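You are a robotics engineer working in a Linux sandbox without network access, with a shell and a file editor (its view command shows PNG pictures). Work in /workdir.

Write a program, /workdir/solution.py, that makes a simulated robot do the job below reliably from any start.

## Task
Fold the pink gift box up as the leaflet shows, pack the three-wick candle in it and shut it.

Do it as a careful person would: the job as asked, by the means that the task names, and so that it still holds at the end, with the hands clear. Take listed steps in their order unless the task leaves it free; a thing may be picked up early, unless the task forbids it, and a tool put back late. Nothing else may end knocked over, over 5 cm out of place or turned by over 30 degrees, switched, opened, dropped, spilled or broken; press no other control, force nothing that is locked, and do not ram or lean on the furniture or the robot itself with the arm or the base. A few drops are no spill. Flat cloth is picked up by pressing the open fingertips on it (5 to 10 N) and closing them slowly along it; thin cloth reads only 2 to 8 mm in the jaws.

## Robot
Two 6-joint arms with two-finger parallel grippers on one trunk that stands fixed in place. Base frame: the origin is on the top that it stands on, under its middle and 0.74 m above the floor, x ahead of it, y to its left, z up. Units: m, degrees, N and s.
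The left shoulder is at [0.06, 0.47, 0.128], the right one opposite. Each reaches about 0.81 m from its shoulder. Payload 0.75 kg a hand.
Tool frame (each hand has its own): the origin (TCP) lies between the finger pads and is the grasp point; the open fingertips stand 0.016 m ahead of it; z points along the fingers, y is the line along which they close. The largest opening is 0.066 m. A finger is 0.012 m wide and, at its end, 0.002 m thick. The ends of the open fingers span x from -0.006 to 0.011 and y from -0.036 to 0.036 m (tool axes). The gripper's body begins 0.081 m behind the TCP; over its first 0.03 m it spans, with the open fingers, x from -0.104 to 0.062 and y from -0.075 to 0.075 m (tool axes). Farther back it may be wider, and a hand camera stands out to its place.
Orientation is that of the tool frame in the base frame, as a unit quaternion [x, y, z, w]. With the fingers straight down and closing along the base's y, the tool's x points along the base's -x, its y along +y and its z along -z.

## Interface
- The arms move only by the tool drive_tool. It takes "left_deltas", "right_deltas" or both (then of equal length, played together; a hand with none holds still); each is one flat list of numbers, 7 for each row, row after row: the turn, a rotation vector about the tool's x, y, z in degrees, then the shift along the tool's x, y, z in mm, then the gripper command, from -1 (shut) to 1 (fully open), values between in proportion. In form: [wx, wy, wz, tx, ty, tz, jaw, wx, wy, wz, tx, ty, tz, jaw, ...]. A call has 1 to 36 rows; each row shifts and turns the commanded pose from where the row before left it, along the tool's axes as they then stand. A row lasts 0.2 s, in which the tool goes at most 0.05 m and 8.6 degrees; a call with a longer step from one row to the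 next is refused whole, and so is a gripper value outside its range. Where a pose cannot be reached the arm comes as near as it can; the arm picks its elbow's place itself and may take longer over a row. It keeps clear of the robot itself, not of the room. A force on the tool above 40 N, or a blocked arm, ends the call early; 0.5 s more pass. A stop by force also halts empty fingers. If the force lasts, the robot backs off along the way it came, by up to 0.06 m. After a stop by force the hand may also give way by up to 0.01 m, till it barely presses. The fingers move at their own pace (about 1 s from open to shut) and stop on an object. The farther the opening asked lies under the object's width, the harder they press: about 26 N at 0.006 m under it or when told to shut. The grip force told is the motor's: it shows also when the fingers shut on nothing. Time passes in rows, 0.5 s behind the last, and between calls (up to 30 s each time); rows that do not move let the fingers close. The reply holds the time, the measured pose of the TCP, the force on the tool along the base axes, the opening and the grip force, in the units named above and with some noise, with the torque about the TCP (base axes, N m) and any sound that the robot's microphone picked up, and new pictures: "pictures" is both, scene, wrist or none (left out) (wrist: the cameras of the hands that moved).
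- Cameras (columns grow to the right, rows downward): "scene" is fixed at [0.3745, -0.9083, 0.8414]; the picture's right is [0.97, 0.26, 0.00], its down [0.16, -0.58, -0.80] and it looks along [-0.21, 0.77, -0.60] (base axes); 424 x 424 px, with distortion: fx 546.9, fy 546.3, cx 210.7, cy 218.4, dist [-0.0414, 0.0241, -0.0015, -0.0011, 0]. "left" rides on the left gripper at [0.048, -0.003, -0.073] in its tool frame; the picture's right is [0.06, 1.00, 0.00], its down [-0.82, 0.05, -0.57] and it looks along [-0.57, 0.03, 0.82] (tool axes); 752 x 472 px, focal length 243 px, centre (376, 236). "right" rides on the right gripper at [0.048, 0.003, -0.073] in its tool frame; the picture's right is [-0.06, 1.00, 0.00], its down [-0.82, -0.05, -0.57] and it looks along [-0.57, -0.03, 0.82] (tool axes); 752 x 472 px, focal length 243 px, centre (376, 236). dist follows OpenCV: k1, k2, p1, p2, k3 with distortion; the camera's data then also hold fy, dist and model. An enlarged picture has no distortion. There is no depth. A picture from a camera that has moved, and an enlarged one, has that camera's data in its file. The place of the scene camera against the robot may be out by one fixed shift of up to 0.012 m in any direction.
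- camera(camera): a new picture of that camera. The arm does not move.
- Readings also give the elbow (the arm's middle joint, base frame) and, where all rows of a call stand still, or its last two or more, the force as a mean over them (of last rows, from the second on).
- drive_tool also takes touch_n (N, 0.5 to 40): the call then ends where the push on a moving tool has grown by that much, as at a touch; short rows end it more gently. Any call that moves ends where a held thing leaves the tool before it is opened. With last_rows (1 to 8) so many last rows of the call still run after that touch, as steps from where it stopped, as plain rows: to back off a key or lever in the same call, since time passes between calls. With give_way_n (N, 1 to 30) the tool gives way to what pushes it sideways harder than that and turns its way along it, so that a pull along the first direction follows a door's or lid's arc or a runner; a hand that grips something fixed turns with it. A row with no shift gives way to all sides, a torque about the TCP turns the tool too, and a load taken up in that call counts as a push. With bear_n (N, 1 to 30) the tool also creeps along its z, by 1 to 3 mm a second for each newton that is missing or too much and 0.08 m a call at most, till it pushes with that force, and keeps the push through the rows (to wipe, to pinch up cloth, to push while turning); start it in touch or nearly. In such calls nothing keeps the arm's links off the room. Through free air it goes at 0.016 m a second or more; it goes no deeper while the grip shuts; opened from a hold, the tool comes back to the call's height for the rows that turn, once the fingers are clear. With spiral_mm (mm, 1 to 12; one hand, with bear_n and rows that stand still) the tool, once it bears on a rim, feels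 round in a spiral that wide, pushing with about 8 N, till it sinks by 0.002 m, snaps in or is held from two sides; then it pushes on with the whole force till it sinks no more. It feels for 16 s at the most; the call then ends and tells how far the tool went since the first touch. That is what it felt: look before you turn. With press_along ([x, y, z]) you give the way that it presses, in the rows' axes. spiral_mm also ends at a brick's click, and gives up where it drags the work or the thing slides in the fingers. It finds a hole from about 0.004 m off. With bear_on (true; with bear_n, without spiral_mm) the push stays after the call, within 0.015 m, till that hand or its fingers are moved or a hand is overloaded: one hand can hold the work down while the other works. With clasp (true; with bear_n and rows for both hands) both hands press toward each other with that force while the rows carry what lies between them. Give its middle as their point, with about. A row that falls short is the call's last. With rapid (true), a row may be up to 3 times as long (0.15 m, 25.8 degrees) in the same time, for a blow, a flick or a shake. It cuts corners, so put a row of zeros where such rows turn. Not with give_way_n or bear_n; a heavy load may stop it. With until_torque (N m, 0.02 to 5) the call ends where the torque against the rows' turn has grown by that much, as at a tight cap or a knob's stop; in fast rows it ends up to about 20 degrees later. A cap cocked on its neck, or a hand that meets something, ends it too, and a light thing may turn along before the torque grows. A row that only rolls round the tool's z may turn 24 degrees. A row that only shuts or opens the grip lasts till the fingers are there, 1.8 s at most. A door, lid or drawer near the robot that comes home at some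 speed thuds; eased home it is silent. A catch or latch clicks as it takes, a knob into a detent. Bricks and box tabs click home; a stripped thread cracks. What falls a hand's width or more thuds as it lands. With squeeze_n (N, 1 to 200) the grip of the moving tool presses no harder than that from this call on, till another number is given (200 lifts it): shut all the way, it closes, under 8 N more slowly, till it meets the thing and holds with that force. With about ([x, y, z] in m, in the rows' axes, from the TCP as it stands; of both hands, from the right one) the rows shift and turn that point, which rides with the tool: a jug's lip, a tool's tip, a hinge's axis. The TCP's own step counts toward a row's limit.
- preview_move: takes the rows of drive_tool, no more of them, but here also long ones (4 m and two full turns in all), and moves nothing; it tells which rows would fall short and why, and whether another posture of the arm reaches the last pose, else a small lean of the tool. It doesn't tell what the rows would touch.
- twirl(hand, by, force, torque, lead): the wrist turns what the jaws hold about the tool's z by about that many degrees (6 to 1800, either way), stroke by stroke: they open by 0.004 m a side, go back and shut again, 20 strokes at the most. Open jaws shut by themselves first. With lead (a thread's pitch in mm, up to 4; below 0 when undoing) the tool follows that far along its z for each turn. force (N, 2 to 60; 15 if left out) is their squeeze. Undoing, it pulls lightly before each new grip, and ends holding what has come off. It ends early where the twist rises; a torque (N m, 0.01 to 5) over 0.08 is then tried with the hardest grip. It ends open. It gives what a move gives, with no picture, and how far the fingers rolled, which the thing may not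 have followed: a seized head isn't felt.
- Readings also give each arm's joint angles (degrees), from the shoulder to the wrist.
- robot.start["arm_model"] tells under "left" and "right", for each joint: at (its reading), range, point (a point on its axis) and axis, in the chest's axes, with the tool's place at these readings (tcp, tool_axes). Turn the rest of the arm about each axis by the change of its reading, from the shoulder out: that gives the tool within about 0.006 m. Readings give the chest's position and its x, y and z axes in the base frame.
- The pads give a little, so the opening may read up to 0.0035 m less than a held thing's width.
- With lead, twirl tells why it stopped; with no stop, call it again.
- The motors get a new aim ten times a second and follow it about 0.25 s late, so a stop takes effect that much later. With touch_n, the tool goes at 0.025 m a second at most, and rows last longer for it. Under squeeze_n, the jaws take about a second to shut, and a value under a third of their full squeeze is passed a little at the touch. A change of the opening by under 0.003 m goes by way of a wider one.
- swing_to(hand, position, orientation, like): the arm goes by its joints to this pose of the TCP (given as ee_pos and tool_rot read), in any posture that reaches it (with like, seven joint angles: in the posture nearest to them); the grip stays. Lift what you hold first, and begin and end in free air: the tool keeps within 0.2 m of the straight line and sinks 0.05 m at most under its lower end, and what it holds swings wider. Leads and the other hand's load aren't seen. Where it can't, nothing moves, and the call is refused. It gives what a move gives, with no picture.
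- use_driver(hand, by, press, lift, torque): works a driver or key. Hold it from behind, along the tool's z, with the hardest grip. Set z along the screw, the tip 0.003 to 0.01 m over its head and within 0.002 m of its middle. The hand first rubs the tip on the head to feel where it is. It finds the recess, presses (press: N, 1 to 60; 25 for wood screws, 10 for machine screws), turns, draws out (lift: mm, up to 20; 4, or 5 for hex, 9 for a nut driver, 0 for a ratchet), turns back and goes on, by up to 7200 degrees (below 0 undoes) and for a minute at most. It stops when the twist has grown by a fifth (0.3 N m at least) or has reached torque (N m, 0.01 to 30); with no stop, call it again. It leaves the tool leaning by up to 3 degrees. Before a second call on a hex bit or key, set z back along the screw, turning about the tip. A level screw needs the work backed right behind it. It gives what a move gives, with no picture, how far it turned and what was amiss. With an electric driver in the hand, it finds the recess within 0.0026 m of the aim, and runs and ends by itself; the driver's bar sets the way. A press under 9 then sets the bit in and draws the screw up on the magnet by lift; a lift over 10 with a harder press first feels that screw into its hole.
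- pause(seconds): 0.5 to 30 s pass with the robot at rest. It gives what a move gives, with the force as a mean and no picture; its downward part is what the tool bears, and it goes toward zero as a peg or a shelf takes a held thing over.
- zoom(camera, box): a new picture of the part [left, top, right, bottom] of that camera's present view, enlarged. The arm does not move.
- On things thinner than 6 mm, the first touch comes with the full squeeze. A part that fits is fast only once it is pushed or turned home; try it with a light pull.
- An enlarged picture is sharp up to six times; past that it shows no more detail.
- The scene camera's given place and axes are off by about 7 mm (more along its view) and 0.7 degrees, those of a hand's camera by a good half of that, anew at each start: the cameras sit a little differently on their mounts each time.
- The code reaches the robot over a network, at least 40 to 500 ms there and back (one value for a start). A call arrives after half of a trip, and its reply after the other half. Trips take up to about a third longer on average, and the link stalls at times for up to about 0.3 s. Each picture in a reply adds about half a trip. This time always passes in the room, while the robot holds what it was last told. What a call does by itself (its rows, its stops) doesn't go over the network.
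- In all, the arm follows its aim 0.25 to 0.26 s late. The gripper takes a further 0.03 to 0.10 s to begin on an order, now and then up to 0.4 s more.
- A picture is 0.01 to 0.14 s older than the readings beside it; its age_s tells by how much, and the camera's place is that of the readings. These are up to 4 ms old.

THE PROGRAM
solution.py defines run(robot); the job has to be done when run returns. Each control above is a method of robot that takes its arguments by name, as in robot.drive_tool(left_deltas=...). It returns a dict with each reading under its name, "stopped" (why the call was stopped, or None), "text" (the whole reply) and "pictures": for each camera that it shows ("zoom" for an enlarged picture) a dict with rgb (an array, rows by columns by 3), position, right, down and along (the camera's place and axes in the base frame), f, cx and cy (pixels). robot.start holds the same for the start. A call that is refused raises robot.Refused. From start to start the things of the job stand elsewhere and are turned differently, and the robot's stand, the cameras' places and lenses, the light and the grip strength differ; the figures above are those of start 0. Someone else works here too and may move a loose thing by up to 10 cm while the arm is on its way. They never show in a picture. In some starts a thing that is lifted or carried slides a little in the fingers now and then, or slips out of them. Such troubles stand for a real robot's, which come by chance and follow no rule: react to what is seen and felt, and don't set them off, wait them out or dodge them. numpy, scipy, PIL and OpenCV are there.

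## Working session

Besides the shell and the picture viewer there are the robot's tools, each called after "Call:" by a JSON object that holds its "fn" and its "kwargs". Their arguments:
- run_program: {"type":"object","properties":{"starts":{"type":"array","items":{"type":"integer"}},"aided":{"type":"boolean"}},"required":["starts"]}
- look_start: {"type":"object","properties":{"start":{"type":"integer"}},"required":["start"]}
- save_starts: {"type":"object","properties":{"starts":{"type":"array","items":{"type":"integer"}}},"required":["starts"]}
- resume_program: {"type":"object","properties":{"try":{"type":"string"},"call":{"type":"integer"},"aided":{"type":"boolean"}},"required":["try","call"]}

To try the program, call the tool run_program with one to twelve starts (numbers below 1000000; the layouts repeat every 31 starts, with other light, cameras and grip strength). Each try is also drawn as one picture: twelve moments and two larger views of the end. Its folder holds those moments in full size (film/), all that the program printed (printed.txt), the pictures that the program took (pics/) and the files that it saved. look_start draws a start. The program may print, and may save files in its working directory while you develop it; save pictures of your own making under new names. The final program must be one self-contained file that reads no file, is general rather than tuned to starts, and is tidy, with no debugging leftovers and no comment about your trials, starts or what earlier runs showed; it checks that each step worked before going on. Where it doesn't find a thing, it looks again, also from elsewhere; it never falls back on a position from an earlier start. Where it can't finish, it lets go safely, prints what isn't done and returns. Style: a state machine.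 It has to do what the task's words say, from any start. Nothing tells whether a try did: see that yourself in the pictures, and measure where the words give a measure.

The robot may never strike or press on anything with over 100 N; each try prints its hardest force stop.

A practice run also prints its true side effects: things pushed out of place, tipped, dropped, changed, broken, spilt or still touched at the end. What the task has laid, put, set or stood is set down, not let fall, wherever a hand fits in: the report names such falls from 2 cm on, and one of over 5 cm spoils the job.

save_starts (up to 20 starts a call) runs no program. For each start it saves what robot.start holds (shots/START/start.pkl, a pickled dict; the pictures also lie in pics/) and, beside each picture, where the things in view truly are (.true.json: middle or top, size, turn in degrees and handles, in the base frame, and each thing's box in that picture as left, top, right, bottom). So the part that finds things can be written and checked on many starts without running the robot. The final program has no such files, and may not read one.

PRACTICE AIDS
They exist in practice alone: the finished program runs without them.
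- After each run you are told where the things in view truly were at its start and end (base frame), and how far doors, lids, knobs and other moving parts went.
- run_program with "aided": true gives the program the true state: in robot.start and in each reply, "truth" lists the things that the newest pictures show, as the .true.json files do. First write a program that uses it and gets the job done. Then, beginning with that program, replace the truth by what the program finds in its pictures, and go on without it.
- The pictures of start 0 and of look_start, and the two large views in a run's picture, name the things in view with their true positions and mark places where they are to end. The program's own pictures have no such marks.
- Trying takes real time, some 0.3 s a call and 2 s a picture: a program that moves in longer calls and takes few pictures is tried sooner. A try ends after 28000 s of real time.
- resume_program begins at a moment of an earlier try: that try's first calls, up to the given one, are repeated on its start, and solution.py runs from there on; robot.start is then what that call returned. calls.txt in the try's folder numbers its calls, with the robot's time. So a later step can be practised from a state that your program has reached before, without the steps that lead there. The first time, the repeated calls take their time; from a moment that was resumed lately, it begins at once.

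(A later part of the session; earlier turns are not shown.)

```bash
cd /workdir && ls && wc -l src/*.py
```

```text
__pycache__
dev
geo.py
pics
runs
shots
sol_099.py
solution.py
src
src_079
src_080
src_087
src_099
start0
   135 src/a_base.py
   127 src/b_box.py
    89 src/c_track.py
   255 src/c_vision.py
   291 src/d_rig.py
   165 src/e_look.py
   816 src/f_steps.py
   162 src/g_main.py
    17 src/x_prev.py
   120 src/z_debug.py
  2177 total
```

```bash
cd /workdir && cat src/f_steps.py
```

```text
# ----------------------------------------------------------------------------------------- steps: the flat blank

WALLS = {'front': 1, 'back': -1}
STATION = {'front': place(172, -10, 8), 'back': place(217, -45, 48)}
BENCH = place(215, 0, 0)
TOURS = ([Aim((30, 150, 120), lean(0, 25, 90), 66), Aim((-10, 140, 105), lean(-15, 33, 55), 66),
          Aim((50, 135, 110), lean(20, 15, 120), 66), Aim((0, 135, 115), lean(3, 6, 175), 66),
          Aim((0, 140, 100), lean(-14, 25, 215), 66)],
         [Aim((40, 140, 100), lean(22, 30, 110), 66), Aim((30, 125, 90), lean(0, 5, 150), 66),
          Aim((-10, 130, 85), lean(10, 40, 190), 66), Aim((10, 120, 90), lean(-12, 15, 225), 66),
          Aim((20, 125, 100), lean(4, 30, 262), 66)])


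def find_blank(rig):
    """Finds the flat blank roughly from the hands' places of rest, and then surveys it."""
    rig.rest(*sorted(HANDS, key=lambda hand: rig.now(hand).point[1]))
    middle = Box(BENCH, FLAT)
    views = rig.hand_views(HANDS) + [rig.scene_view(middle.face_points(), 200)]
    rig.believe(search_box(middle, views, 208, 180))
    rig.survey(TOURS[min(len(rig.blanks), 1)])


def survey_again(rig):
    """Surveys the blank where it has been slid to, which also refines the model of the arms."""
    rig.survey(TOURS[1])


def drag_blank(rig):
    """Slides the blank to where its front wall is raised, with a fingertip on each side wall."""
    start = heading(rig.frame)
    goal = place(*STATION['front'][:2, 3], start + np.clip(heading(STATION['front']) - start, -60, 60))
    spread = np.clip(125 * np.tan(rad(start + heading(goal)) / 2), -40, 40)
    aims = {hand: Aim((spread * SIDE[hand], 125, 3), lean(20, 8), 0) for hand in HANDS}
    for hand in HANDS:
        rig.swing(hand, aims[hand].by(0, 0, 120))
    rig.confirm(RIGHT)
    rig.go_both({hand: aim.by(0, 0, 12) for hand, aim in aims.items()})
    pressed = {hand: aim.pressing(5) for hand, aim in aims.items()}
    rig.go_both(pressed, step=6)
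    rig.ride(pressed, goal)
    lag = {hand: np.clip(aim.point - rig.reached(hand).point, (-16, -3, 0), (16, 3, 0)) for hand, aim in aims.items()}
    rig.go_both({hand: aim.by(*lag[hand]) for hand, aim in pressed.items()}, step=6)
    ends = {hand: aim.but(point=(*rig.reached(hand).point[:2], 3)) for hand, aim in aims.items()}
    rig.go_both({hand: aim.by(0, 0, 14) for hand, aim in ends.items()}, step=12)
    rig.go_both({hand: aim.by(0, 0, 120) for hand, aim in ends.items()})
    rig.look()


def straddle(pin, tilt, gap=66):
    """The inner fingertip at pin, the outer one gap farther out and raised by tilt."""
    return Aim(pin + vec(0, cos(tilt), sin(tilt)) * gap / 2, tool_axes((0, sin(tilt), -cos(tilt)), -X), gap)


def tip_heights(rig, hand):
    """Heights of the inner and the outer fingertip."""
    aim = rig.reached(hand)
    half = aim.axes[:, 1] * np.sign(aim.axes[1, 1]) * aim.gap / 2
    return aim.point[2] - half[2], aim.point[2] + half[2]


def flip_ear(rig, wall, hand=RIGHT):
    """Pins a flat wall with one finger and turns its ear up by the edge with the other, so that it stays raised."""
    pin = vec(74 * WALLS[wall], 75, 0)
    aim = straddle(pin + 6.6 * Z, -5.7)
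    rig.swing(hand, aim.by(0, 0, 70))
    rig.confirm(hand)
    rig.glide(hand, aim.by(0, 0, 7))
    rig.touch(hand, aim)
    table = tip_heights(rig, hand)[1]
    aim = straddle(pin + (table + 3) * Z, 1)
    rig.go(hand, aim.by(0, 0, 6), step=6, turn=3)
    rig.touch(hand, aim)
    pin[2] = tip_heights(rig, hand)[0]
    level, rig.table_level = deg((table + .2 - pin[2]) / 66), pin[2] - 3
    for attempt in range(2):
        if attempt:
            rig.go(hand, straddle(pin, level).by(0, 0, 40))
            rig.glide(hand, straddle(pin, level).by(0, 0, 7))
            rig.go(hand, straddle(pin, level), step=4)
        rig.go(hand, straddle(pin, level).pressing(8), step=4, turn=1)
        rig.play({hand: [rig.placed(hand, straddle(pin, level, 60).pressing(8).but(gap=40))] * 5}, squeeze_n=4.5)
        gap = rig.arms[hand].opening
        if gap > 50:
            way = [straddle(pin, tilt, gap - less).pressing(8).but(gap=40) for tilt, less in ((19, 1), (38, 3))]
            rig.go(hand, *way, step=3, turn=2.5)
        held, aim = rig.arms[hand].opening >= 46, rig.now(hand).pressing(0).but(gap=66)
        rig.play({hand: [rig.placed(hand, aim.by(0, 0, rise)) for rise in (0, 0, 4, 8)]}, squeeze_n=FULL_GRIP)
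        rig.go(hand, aim.drawn_back(15).by(0, 0, 18), straddle(pin + 60 * Z, 10), step=15)
        if held:
            break
    rig.look({f'{hand} {wall} ear': 19 if held else 8})


def fingertip(corner, axes, gap, side, push=(0, 0, 0)):
    """The aim at which the fingertip on the side v = side has its lowest corner there."""
    tip = corner + axes[:, 0] * 5.5 * np.clip(axes[2, 0] * 8, -1, 1)
    return Aim(tip - axes[:, 1] * np.sign(axes[1, 1] * side) * gap / 2, axes, gap, push)


def poke(corner, axes, way, force=0):
    """The aim at which the shut fingertips' corner that leads along the way is there, pushing with that force."""
    return Aim(corner - axes[:, :2] @ (np.clip(way @ axes[:, :2] * 5, -1, 1) * (5.5, 1.5)), axes, 0, force * way)


def wall_ways(wall, angle):
    """The way up a wall at this angle, and the way that it moves as it is raised farther."""
    sign = WALLS[wall]
    return vec(sign * cos(angle), 0, sin(angle)), vec(-sign * sin(angle), 0, cos(angle))


def on_ear(rig, wall, angle, gap=0, force=0):
    """The fingers astride the ear of a wall at this angle; the ear turns as the wall rises, to spare the wrist."""
    up, onward = wall_ways(wall, angle)
    ear, skew = np.interp(angle, (0, 30, 90, 135, 153), (48, 43, 0, -25, -35)), 26.5 - WALLS[wall] / 2
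    along = Y * cos(ear) + onward * sin(ear)
    return Aim(vec(54 * WALLS[wall], 85, 1.5 + rig.table_level) + 24 * up + 14 * along,
               tool_axes(-along * cos(skew) - up * sin(skew), -up), gap).pressing(force)


def raise_wall(rig, wall, hand=RIGHT):
    """Takes a wall by its raised ear and folds it well past upright, so that it springs back to about upright."""
    other, pinch = OTHER[hand], on_ear(rig, wall, 0)

    def under(v, height):
        return fingertip(vec(78 * WALLS[wall], v, rig.table_level + height), pinch.axes, 32, 1)

    rig.swing(hand, under(150, 45), wrist_up=True)
    pin = Aim((5, 0, 4), slant(70, 25, -150 if wall == 'front' else -125), 0)
    rig.swing(other, pin.by(10, 30, 120))
    rig.glide(other, pin.by(0, 0, 60), pin.by(0, 0, 10))
    rig.go(other, pin, pin.pressing(7), step=6)
    rig.confirm(hand)
    rig.glide(hand, under(150, 6))
    rig.go(hand, under(142, 2), under(120, 2.5), pinch.but(gap=20), step=5)
    rig.go(hand, pinch, step=10)
    rig.lift_off(other, 90, (40, 160, 40))
    if rig.arms[hand].opening < .8:
        rig.box = rig.box.bent({f'{hand} {wall} ear': 0})
        raise Trouble(f'the ear of the {wall} wall is not between the fingers')
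    rig.go(hand, *(on_ear(rig, wall, angle, force=2) for angle in (15, 30, 45, 60, 75, 90, 105, 120, 130)),
           on_ear(rig, wall, 138, force=4), step=6, turn=4)
    if wall == 'back' and rig.arms[hand].opening > .8:
        return press_back_wall(rig, hand)
    rig.go(hand, *(on_ear(rig, wall, angle, force=force) for angle, force in ((142, 5), (135, 3), (110, 2), (88, 2))),
           step=8, turn=5)
    aim = on_ear(rig, wall, 88, gap=30)
    rig.go(hand, aim, aim.drawn_back(40), aim.drawn_back(45).by(0, 0, 60), step=12)
    rig.look({wall: 72, f'{hand} {wall} ear': 2, f'{other} {wall} ear': 0})


def press_back_wall(rig, hand):
    """Presses the back wall, which this hand holds folded over, on down with both hands, and lets it come back."""
    other = OTHER[hand]
    axes = {hand: lean(-10, 24, 250), other: lean(-6, 16, 205)}

    def on_wall(angle, axes, force=0, off=0):
        up, onward = wall_ways('back', angle)
        return poke(vec(-54, 48, 1.5) + 45 * up - onward * (1.5 + off), axes, onward).pressing(force)

    def following(angle):
        return lean(np.interp(angle, (95, 150), (-33, -10)), np.interp(angle, (95, 150), (0, 24)), 250)

    rig.swing(other, on_wall(136, axes[other]).by(20, 60, 100))
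    rig.glide(other, on_wall(136, axes[other], off=12))
    rig.go(other, on_wall(138, axes[other], 3), step=5)
    aim = rig.now(hand).pressing(0).but(gap=24)
    rig.go(hand, aim, aim.drawn_back(35), aim.drawn_back(45).by(0, 0, 60), step=12)
    rig.swing(hand, on_wall(138, axes[hand]).by(-20, 50, 100))
    rig.glide(hand, on_wall(138, axes[hand], off=10))
    for angle, force, back in ((150, 6, 3), (158, 10, 3), (152, 2, 6), (164, 10, 4), (150, 3, 5)):
        rig.go_both({hand: on_wall(angle, axes[hand], force).by(-back, 0, 0),
                     other: on_wall(angle, axes[other], force)}, step=4)
    rig.lift_off(other, 80, (110, 120, 40))
    rig.go(hand, *(on_wall(angle, following(angle), 1) for angle in (135, 120, 105)), on_wall(92, following(92)),
           on_wall(85, following(85), off=12), step=8)
    aim = on_wall(85, following(85), off=20)
    rig.go(hand, aim.by(0, 10, 30), aim.by(-10, 130, 50).but(axes=lean(-15, 0, 250)),
           aim.by(80, 170, 70).but(axes=lean(0, 10, 250)))
    rig.frame = rig.frame @ place(10, 0, 0)
    rig.look({'back': 88, f'{hand} back ear': -16, f'{other} back ear': -16})


# ---------------------------------------------------------------------------------------- steps: ears and sides

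def let_go(rig):
    """Takes the hand that holds the box, if there is one, off it and to its place of rest."""
    hand, rig.holder = rig.holder, None
    if hand:
        aim = rig.now(hand).pressing(0)
        loose = aim.but(gap=30).by(4, 0, 0)
        rig.go(hand, aim, loose, loose.drawn_back(60).by(4, 0, 0), loose.drawn_back(100).by(30, 50, 0), step=20)
        rig.rest(hand)


def hold(rig, hand, goal=BENCH):
    """Slides the box to the goal and holds it down there: by its front wall or, once it is packed, by a side."""
    late = rig.packed
    grip = Aim((22, 85, 42), lean(25, 0), 0) if late else Aim((54, 38, 29.5), lean(0, 25, 270), 0)
    if rig.holder != hand:
        let_go(rig)
        out = 0 if late else 28 * cos(rig.box.angles['front'])
        astride = grip.by(out, 0, 0).but(gap=30 if late else 44)
        rig.swing(hand, astride.drawn_back(100))
        rig.confirm(hand)
        rig.glide(hand, astride.drawn_back(40), astride)
        rig.go(hand, grip.by(out / 2, 0, 0), step=14)
        if rig.arms[hand].opening < .8:
            raise Trouble('the wall is not between the fingers')
        rig.holder = hand
    elif apart(rig.frame, goal) < 25:
        return
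    if not late or apart(rig.frame, goal) > 20:
        rig.ride({hand: grip}, goal)
    rig.go(hand, grip.by(0, 0, -1).pressing(6), step=4)
    rig.look({} if late else {'front': 90})


def slide_to_back_station(rig):
    """Slides the box to where its lid clears the robot's trunk as the back wall rises."""
    hold(rig, RIGHT, STATION['back'])
    let_go(rig)
    rig.look({'front': 73})


def fold_ear(rig, hand, wall):
    """Pushes an ear in, well past its place, and lets it come back."""
    hold(rig, OTHER[hand])
    up, inward = wall_ways(wall, rig.box.angles[wall])

    def behind(angle, force=0, reach=34, off=5):
        """The shut fingertips behind the ear at this angle."""
        def at(*values):
            return np.interp(angle, (-35, 0, 75, 150), values)

        axes = (lean(at(24, 20, 5, -10), at(15, 15, 22, 14)) if wall == 'front' else
                lean(at(2, 8, 24, 33), at(40, 38, 31, 20), at(235, 220, 203, 180)))
        along, back = Y * cos(angle) + inward * sin(angle), Y * sin(angle) - inward * cos(angle)
        return Aim(vec(54 * WALLS[wall], 85, 1.5) + 22 * up + reach * along + off * back, axes, 0,
                   -force * back * (1, 1, 0))

    rig.swing(hand, Aim((60, 160, 110), lean(20, 15), 0))
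    if wall == 'front':
        rig.glide(hand, behind(-35, 0, 38, 20).by(0, 0, 60), behind(-35, 0, 38, 15))
    else:
        rig.glide(hand, behind(0, 0, 78, 22).by(60, 0, 30), behind(0, 0, 76, 22).by(0, 0, 10), behind(-35, 0, 70, 12),
                  behind(-35, 0, 40, 12))
    peak = 150 if wall == 'front' else 160
    rig.work(hand, *(behind(angle, .7) for angle in (-30, 0, 30, 60, 90, 115, 135, peak)), step=9)
    rig.work(hand, behind(120), behind(90), behind(80, off=22), step=14)
    rig.go(hand, behind(80, off=40).by(0, 0, 50), behind(80, off=70).by(20, 0, 90))
    rig.look({f'{hand} front ear': 86} if wall == 'front' else {f'{hand} back ear': 78, 'back': 74})


def right_back_wall(rig, hand):
    """Pulls the back wall upright by its ear, so that the ear leaves room for the side to roll over it."""
    hold(rig, OTHER[hand])

    def by_ear(wall, ear, gap, force=0):
        up, onward = wall_ways('back', wall)
        along = Y * cos(ear) + onward * sin(ear)
        return Aim(vec(-54, 85, 1.5) + 33 * up + 27 * along, tool_axes(-up * cos(33) - along * sin(33), -along), gap,
                   force * onward)

    wall, ear = rig.box.angles['back'], rig.box.angles[f'{hand} back ear']
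    astride = by_ear(wall, ear, 26)
    rig.swing(hand, astride.drawn_back(80).by(20, 30, 0))
    rig.glide(hand, astride.drawn_back(45), astride)
    rig.go(hand, astride.but(gap=0), step=20)
    if rig.arms[hand].opening < .8:
        raise Trouble('the ear of the back wall is not between the fingers')
    rig.work(hand, by_ear((wall + 90) / 2, 91, 0, 1), by_ear(94, 91, 0, 2), step=4, turn=3)
    loose = by_ear(92, 86, 24)
    rig.go(hand, loose, loose.drawn_back(50), loose.drawn_back(70).by(10, 60, 10), step=14)
    rig.look({'back': 90, f'{hand} back ear': 79, f'{hand} outer': min(38, rig.box.angles[f'{hand} outer'])})
    rig.most_upright = max(rig.box.angles['back'], 80)


def on_side(outer, top, inner, reach, force=0, gap=50, side=-1, along=0):
    """A fingertip on the back of a side's inner wall, so far from its crease, with the creases at these angles."""
    angle = outer + top + inner
    corner = vec(np.interp(angle, (0, 120, 200, 270), (22, 17, 16, 8)),
                 88.3 + 53 * cos(outer) + 6.8 * cos(outer + top) + reach * cos(angle) + 2 * sin(angle),
                 1.5 + 53 * sin(outer) + 6.8 * sin(outer + top) + reach * sin(angle) - 2 * cos(angle))
    axes = lean(np.interp(angle, (30, 80, 190, 250), (12, 26, 25, 19)),
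                np.interp(angle, (40, 80, 120, 180, 235), (45, 40, 22, 12, 4)))
    return fingertip(corner, axes, gap, side,
                     force * vec(0, -sin(angle), cos(angle)) + along * vec(0, cos(angle), sin(angle)))


def side_creases(hand, *angles):
    return dict(zip((f'{hand} outer', f'{hand} top', f'{hand} inner'), angles))


def raise_side(rig, hand):
    """Tips the box by its front wall to get a finger under a side, and folds that side up and over."""
    other = OTHER[hand]
    hold(rig, other)
    lift, shift = (20, 0) if rig.seated else (30, -4)
    grip = rig.now(other)

    def scoop(angle, depth, rise):
        axes = on_side(angle, 0, 0, 0).axes
< truncated lines 303-484 >
...ak
    rig.lift_off(hand, 90)
    find_candle(rig, rig.candle)


def take_candle(rig, hand):
    """Grips the candle across its middle and lifts it a little; tells whether it did, else it finds the candle anew."""
    let_go(rig)
    seen = rig.candle
    rig.frame = place(*grip_place(hand, seen))
    grip = Aim((0, 0, seen[2, 3] - GRIP_DEPTH), lean(0, 0, 90), 66)
    rig.swing(hand, grip.by(0, 0, 120))
    if not rig.can_reach(hand, grip):
        push_candle_out(rig)
        return False
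    for height in (63, 35):
        rig.glide(hand, grip.by(0, 0, height))
        seen = sight_candle(rig, hand, seen)
        if seen is None:
            break
        turn = heading(rig.frame)
        rig.frame = place(*seen[:2, 3], turn + (heading(seen) - turn + 90) % 180 - 90)
    else:
        rig.go(hand, grip.by(0, 0, 29), grip, step=6)
        if rig.reached(hand).point[2] < grip.point[2] + 7:
            rig.go(hand, grip.but(gap=0), step=40)
            rig.go(hand, grip.but(gap=0).by(0, 0, 14), step=6)
            if has_candle(rig, hand):
                rig.candle, rig.carrier = None, hand
                return True
            rig.go(hand, grip.but(gap=0), grip, step=10)
    rig.go(hand, grip.by(0, 0, 130))
    find_candle(rig, rig.candle)
    return False


def has_candle(rig, hand):
    return abs(rig.arms[hand].opening - CANDLE[1] + 1) < 5


def carry_candle(rig, hand, *goals):
    """Takes the candle that the hand holds low over the table through these places and turns."""
    carried = rig.now(hand)
    for goal in goals:
        rig.ride({hand: carried}, place(*goal))
        if not has_candle(rig, hand):
            raise Trouble('the candle has slipped out of the fingers')


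def set_candle_down(rig):
    """Sets the candle down on the table where the hand is, or beside the box if it is over that."""
    hand, rig.carrier = rig.carrier, None
    if hand and has_candle(rig, hand):
        rig.frame = rig.box.frame
        aim = rig.now(hand)
        if rig.seated and aim.point[1] < 170:
            rig.go(hand, aim.but(point=(*aim.point[:2], 105)), aim.but(point=(20, 200, 105)), step=14)
            aim = rig.now(hand)
        down = aim.but(point=(*aim.point[:2], CANDLE[2] - GRIP_DEPTH - 1))
        rig.go(hand, down.by(0, 0, 12), step=14)
        rig.go(hand, down, step=4)
        rig.go(hand, down.but(gap=66), down.but(gap=66).by(0, 0, 120), step=20)


def distance_to(outline, points):
    """The least distance of the points from the outline; below zero inside it."""
    return -max(cv2.pointPolygonTest(outline.astype('f4'), (float(x), float(y)), True) for x, y in points[:, :2])


def room_for(rig, frame):
    """How far a candle there would be from where the blank is yet to slide, and from where the hands work later."""
    rim, start = carry(frame, CANDLE_RIM), rig.box.frame
    way = [nudged(start, offset(STATION['front'], start) * share) for share in np.linspace(0, 1, 5)]
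    swept = np.vstack([carry(each, RIM[::6]) for each in way])
    covered = np.vstack([rim, frame[None, :3, 3]])
    return norm(swept[:, None, :2] - covered[:, :2], axis=2).min(), distance_to(WORK_AREA, rim)


def candle_in_the_way(rig):
    from_blank, from_work = room_for(rig, rig.candle)
    return from_blank < 14 if len(rig.blanks) < 2 and not at_station(rig, 'front') else from_work < 0


def at_station(rig, wall):
    return apart(rig.box.frame, STATION[wall]) < 18


def park_candle(rig):
    """Sets the candle down clear of the blank and, if it can be, of the work."""
    hand = candle_hand(rig)
    shoulder = SHOULDER[hand]

    def worth(frame):
        from_foot = norm((carry(frame, CANDLE_RIM) - shoulder)[:, :2], axis=1).min()
        if spare_reach(hand, frame) < 5 or from_foot < 115 or not clear_of_edge(frame):
            return -np.inf
        from_blank, from_work = room_for(rig, frame)
        return (20 * min(from_blank, 24) + 2 * np.clip(from_work, -60, 20) + min(spare_reach(hand, frame), 30)
                + min(frame[0, 3], 30))

    spot = max(places_around(place(110, shoulder[1] * .7, 0), 140, 20, 75, 15), key=worth)
    if take_candle(rig, hand):
        start, end = vec(*rig.frame[:2, 3], heading(rig.frame)), grip_place(hand, spot)
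        carry_candle(rig, hand, (start + end) / 2, end)
        set_candle_down(rig)
        find_candle(rig, spot)
        rig.look()


def pack_candle(rig):
    """Brings the candle up beside the box, sees how it lies in the hand, and sets it in, leaning clear of the lid."""
    hand = candle_hand(rig)
    if apart(rig.box.frame, BENCH) > 40:
        hold(rig, OTHER[hand])
    if not take_candle(rig, hand):
        return
    box = rig.box.frame
    x, y, _ = carry(box, (20, 255 * SIDE[hand], 0))
    abreast = rig.frame[0, 3], max(rig.frame[1, 3], y, key=abs), heading(rig.frame)
    carry_candle(rig, hand, abreast, (x, y, heading(box)))
    rig.frame = box
    rig.confirm(OTHER[hand])
    grip = rig.placed(hand, rig.reached(hand)).point
    top = sight_candle(rig, hand, pose(box[:3, :3], grip + GRIP_DEPTH * Z), IN_HAND)
    if top is None or top[2, 3] - grip[2] < GRIP_DEPTH - 6 or top[2, 2] < cos(6):
        raise Trouble('the candle has slid in the fingers')
    _, along, rise = (grip - top[:3, 3]) @ box[:3, :3]
    inside = Aim((-2, along * SIDE[hand], CANDLE[2] + 4 + rise), lean(8, 0, 90), 0)
    rig.go(hand, inside.by(20, 185, 78), inside.by(18, 0, 78), inside.by(2, 0, 68), step=16)
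    if not has_candle(rig, hand):
        raise Trouble('the candle has slipped out of the fingers')
    rig.confirm(OTHER[hand])
    rig.go(hand, inside.by(0, 0, 12), step=14)
    rig.go(hand, inside, step=4)
    leave_candle(rig, hand, inside)


def leave_candle(rig, hand, aim):
    """Lets go of the candle that stands in the box, with the hand at this aim, and sees how it stands."""
    aim, rig.carrier, rig.set_down = aim.but(gap=58), None, has_candle(rig, hand)
    rig.go(hand, aim, step=20)
    rig.go(hand, aim.by(4, 0, 33), aim.by(20, 0, 73), step=14)
    top = sight_candle(rig, hand, rig.frame @ pose(origin=(aim.point[0], 0, CANDLE[2] + 3)))
    rig.go(hand, aim.by(40, 150, 110))
    rig.look({'lid': 0})
    note_candle(rig, top)


def reseat_candle(rig):
    """Takes up a candle that has fallen into the box, and sets it down there in line with the walls."""
    let_go(rig)
    over = Aim((20, 0, 88), lean(8, 0, 90), 62)
    rig.swing(LEFT, over.by(20, 150, 40))
    rig.glide(LEFT, over)
    top = sight_candle(rig, LEFT, rig.candle)
    if top is None:
        rig.candle = None
        raise Trouble('the candle is not where it fell')
    u, v, height = carry(inverse(rig.frame), top[:3, 3])
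    level = Aim((0, 0, height - 14), lean(np.clip(8 - u / 2, 0, 16), 0, 90), 0)
    grip = level.within(place(u, v, (heading(top) - heading(rig.frame) + 90) % 180 - 90)).but(gap=62)
    rig.go(LEFT, grip.by(0, 0, 22), step=14)
    rig.go(LEFT, grip, step=5)
    rig.go(LEFT, grip.but(gap=0), step=40)
    if not has_candle(rig, LEFT):
        raise Trouble('the candle is not between the fingers')
    inside = level.by(u / 2, 0, 1)
    rig.go(LEFT, grip.but(gap=0).by(0, 0, 18), inside.by(0, 0, 18), inside, step=4, turn=3)
    leave_candle(rig, LEFT, inside)


# ---------------------------------------------------------------------------------------------- steps: the lid

SHUT = {'lid': 90, 'tuck': 89, 'back': 91, 'front': 89}


def bend_flap(rig, hand, flap):
    """Pinches a flap of the lid and turns it about its crease; a push would only move the loose lid."""
    hold(rig, OTHER[hand])
    panel, spot, skew, peak = {'tuck': ('tuck', (-239, 2, 1.5), 42, 116),
                               'wing': ('left wing', (-172, 107, 1.5), 18, 108)}[flap]
    crease, angles = panel.replace(LEFT, hand), rig.box.angles

    def pinch(angle, gap=0):
        """The lid leans back as the tuck flap comes round, which keeps the hand off the box."""
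        lid = np.interp(angle, (65, peak), (angles['lid'], -16)) if flap == 'tuck' else angles['lid']
        frame = folded({**angles, 'lid': lid, panel: angle})[NAMES.index(panel)]
        return Aim(spot, tool_axes((cos(skew), -sin(skew), 0), -Y), gap).within(frame)

    first = angles[crease]
    astride = pinch(first, 32)
    rig.swing(hand, astride.drawn_back(90))
    rig.glide(hand, astride.drawn_back(50), astride)
    rig.go(hand, pinch(first), step=20)
    if rig.arms[hand].opening < .8:
        raise Trouble(f'the {crease} is not between the fingers')
    rig.go(hand, *map(pinch, (*np.linspace(first, peak, 7), 80, .54 * peak)), step=8, turn=5)
    loose = pinch(peak / 2, 28)
    rig.go(hand, loose, loose.drawn_back(55), loose.drawn_back(85).by(0, 20, 10), step=14)
    rig.look({crease: .48 * peak, 'lid': angles['lid']})


@contextmanager
def steadied(rig, hand):
    """Keeps the box from sliding, with a fingertip on a side's ridge, which is clear of the lid."""
    let_go(rig)
    ridge = Aim((20, 83.5, 56), lean(0, 35), 0)
    rig.swing(hand, ridge.by(10, 60, 70))
    rig.confirm(hand)
    rig.glide(hand, ridge.by(0, 0, 10))
    rig.go(hand, ridge, ridge.but(push=(0, -3, -8)), step=4)
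    yield
    rig.lift_off(hand, 40, (0, 60, 40))


def open_lid(rig, hand):
    """Pushes a lid back that has sprung half open, to make room for folding its flaps in."""
    def at_edge(tip, ahead=0):
        tuck = folded({**rig.box.angles, 'lid': tip})[NAMES.index('tuck')]
        return Aim(carry(tuck, (-258, 8, 1.5)) + (ahead, 0, -18), lean(25, 15, 0), 0)

    start = at_edge(rig.box.angles['lid'], 30)
    with steadied(rig, OTHER[hand]):
        rig.swing(hand, start.by(20, 30, 70))
        rig.glide(hand, start)
        rig.go(hand, *map(at_edge, np.linspace(rig.box.angles['lid'], -28, 7)), step=8)
        rig.go(hand, at_edge(-10), at_edge(5, 10), at_edge(5, 60).by(0, 30, 30), step=14)
    rig.look({'lid': -4, 'back': 90, 'tuck': 42})


def lid_frame(tip, back=90):
    """Takes aims written for an upright lid to the lid as it is when tipped forward by so much."""
    lid = NAMES.index('lid')
    return folded({**FLAT, 'back': back, 'lid': tip})[lid] @ inverse(folded({**FLAT, 'back': 90})[lid])


def on_wing(angle, reach=33, off=0):
    """One fingertip behind a wing at this angle, the other behind the lid."""
    tip = vec(-54 + reach * sin(angle) - (2 + off) * cos(angle), 77 + reach * cos(angle) + (2 + off) * sin(angle),
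              np.interp(angle, (30, 120, 170), (98, 102, 112)))
    gap = np.interp(angle, (0, 90, 165), (16, 8, 1.5)) + max(0, tip[0] + 54)
    return Aim(tip - X * gap / 2, lean(0, np.interp(angle, (0, 150), (34, 54)), 270), gap)


def fold_wing(rig, hand):
    """Rolls a bent wing over until it nearly lies on the lid, so that it springs back to a right angle."""
    hold(rig, OTHER[hand])
    angles = rig.box.angles
    lid, first = lid_frame(angles['lid'], angles['back']), np.clip(angles[f'{hand} wing'] - 10, 0, 90)
    start = on_wing(first, 33, 18).within(lid)
    rig.swing(hand, start.by(50, 80, 55))
    rig.glide(hand, start.by(0, 50, 20), start)
    rig.work(hand, *(on_wing(angle).within(lid).but(push=2 * vec(cos(angle), -sin(angle), 0))
                     for angle in (first, 60, 78, 96, 115) if angle >= first),
             *(on_wing(*stage).within(lid) for stage in ((135, 34), (152, 38), (165, 45))))
    rig.go(hand, *(on_wing(*stage).within(lid) for stage in ((150, 36), (130, 36), (100, 38), (90, 38, 14))), step=10)
    rig.go(hand, on_wing(90, 38, 40).within(lid).by(0, 10, 25), on_wing(90, 38, 60).within(lid).by(60, 20, 40))
    rig.look({f'{hand} wing': 87})


def astride_lid(turn):
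    """The hand's axes, turned forward by so much from along an upright lid, and the way to its front finger."""
    return rot(Y * rad(turn)) @ lean(0, 18, 90), vec(cos(turn), 0, -sin(turn))


def on_tuck(angle, off=0):
    """One fingertip on the tuck flap of an upright lid, the other behind the lid."""
    reach, turn, spare = (np.interp(angle, (40, 85, 110), values)
                          for values in ((34, 32, 30), (-5, -26, -36), (14, 10, 0)))
    tip = vec(-54 + reach * sin(angle) - (1.5 + off) * cos(angle), 8,
              159.2 + reach * cos(angle) + (1.5 + off) * sin(angle))
    axes, across = astride_lid(turn)
    gap = max(0, tip[0] + 55.5) / across[0] + spare
    return Aim(tip - across * gap / 2, axes, gap, vec(1.1, 0, -2.2) * ramp(angle, 60, 108))


def on_lid(tip, force=0, gap=60, turn=6):
    """The back fingertip on the lid, which is tipped by so much, and the other one ahead of it."""
    axes, across = astride_lid(turn - tip)
    return Aim(vec(-55.5, 8, 128.5) + across * gap / 2, axes, gap).within(lid_frame(tip)).pressing(force)


def shut_lid(rig, hand):
    """Folds the tuck flap in under the lid, lowers the lid until its flaps are in the box, and presses it home."""
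    def tucked(angle, tip):
        return on_tuck(angle).within(lid_frame(tip))

    angles = rig.box.angles
    lid, first = lid_frame(angles['lid'], angles['back']), np.clip(angles['tuck'] - 8, 30, 64)
    start = on_tuck(first, 16).within(lid).pressing(0)
    with steadied(rig, OTHER[hand]):
        rig.swing(hand, start.by(50, 60, 60))
        rig.glide(hand, start.by(0, 0, 25), start)
        way = [on_tuck(first).within(lid),
               *(tucked(angle, angles['lid'] + more) for angle, more in ((68, 4), (82, 10), (96, 16), (110, 26)))]
        for fold in (109, 117, 125):
            rig.go(hand, *way, tucked(fold, 56), tucked(fold, 68), on_lid(75, 1.5, 37, 16), step=9, turn=5)
            if rig.reached(hand).point[2] < rig.now(hand).point[2] + 10:
                break
            way = [tucked(fold, 64), tucked(fold, 52)]
        else:
            raise Trouble('the flaps of the lid do not go into the box')
        rig.go(hand, on_lid(75, 1.5, 40), step=5, turn=5)
        press_home(rig, hand)
    check_lid(rig)


def press_home(rig, hand):
    """Presses the lid down with one finger, and draws the front wall up to the tuck flap with the other."""
    rig.go(hand, on_lid(76, 2), on_lid(84, 3), on_lid(91, 7), on_lid(93, 12, turn=18), step=5)
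    rig.go(hand, on_lid(93, 12, 26, 18), step=10)
    lifted = rig.reached(hand).but(gap=26).by(4, 0, 13)
    rig.go(hand, lifted, step=12)
    rig.go(hand, lifted.by(10, 0, 8).but(gap=40), lifted.by(10, 0, 60).but(gap=46), lifted.by(26, 120, 90))


def press_lid(rig, hand):
    """Presses a lid home whose flaps are in the box."""
    let_go(rig)
    rig.swing(hand, on_lid(74).by(20, 40, 90))
    rig.confirm(hand)
    rig.glide(hand, on_lid(74).by(0, 0, 20))
    press_home(rig, hand)
    check_lid(rig)

def check_lid(rig):
    """Measures how far the lid is down; its last degrees show best with the other creases taken as shut."""
    views = rig.look(SHUT)
    if all(abs(rig.box.angles[name] - SHUT[name]) < 10 for name in ('lid', 'back', 'front')):
        fits = [settle(rig.box.bent({**SHUT, 'lid': lid}), views, {}) for lid in range(79, 92, 2)]
        rig.believe(max(fits, key=lambda fit: merit(fit, views)))
```

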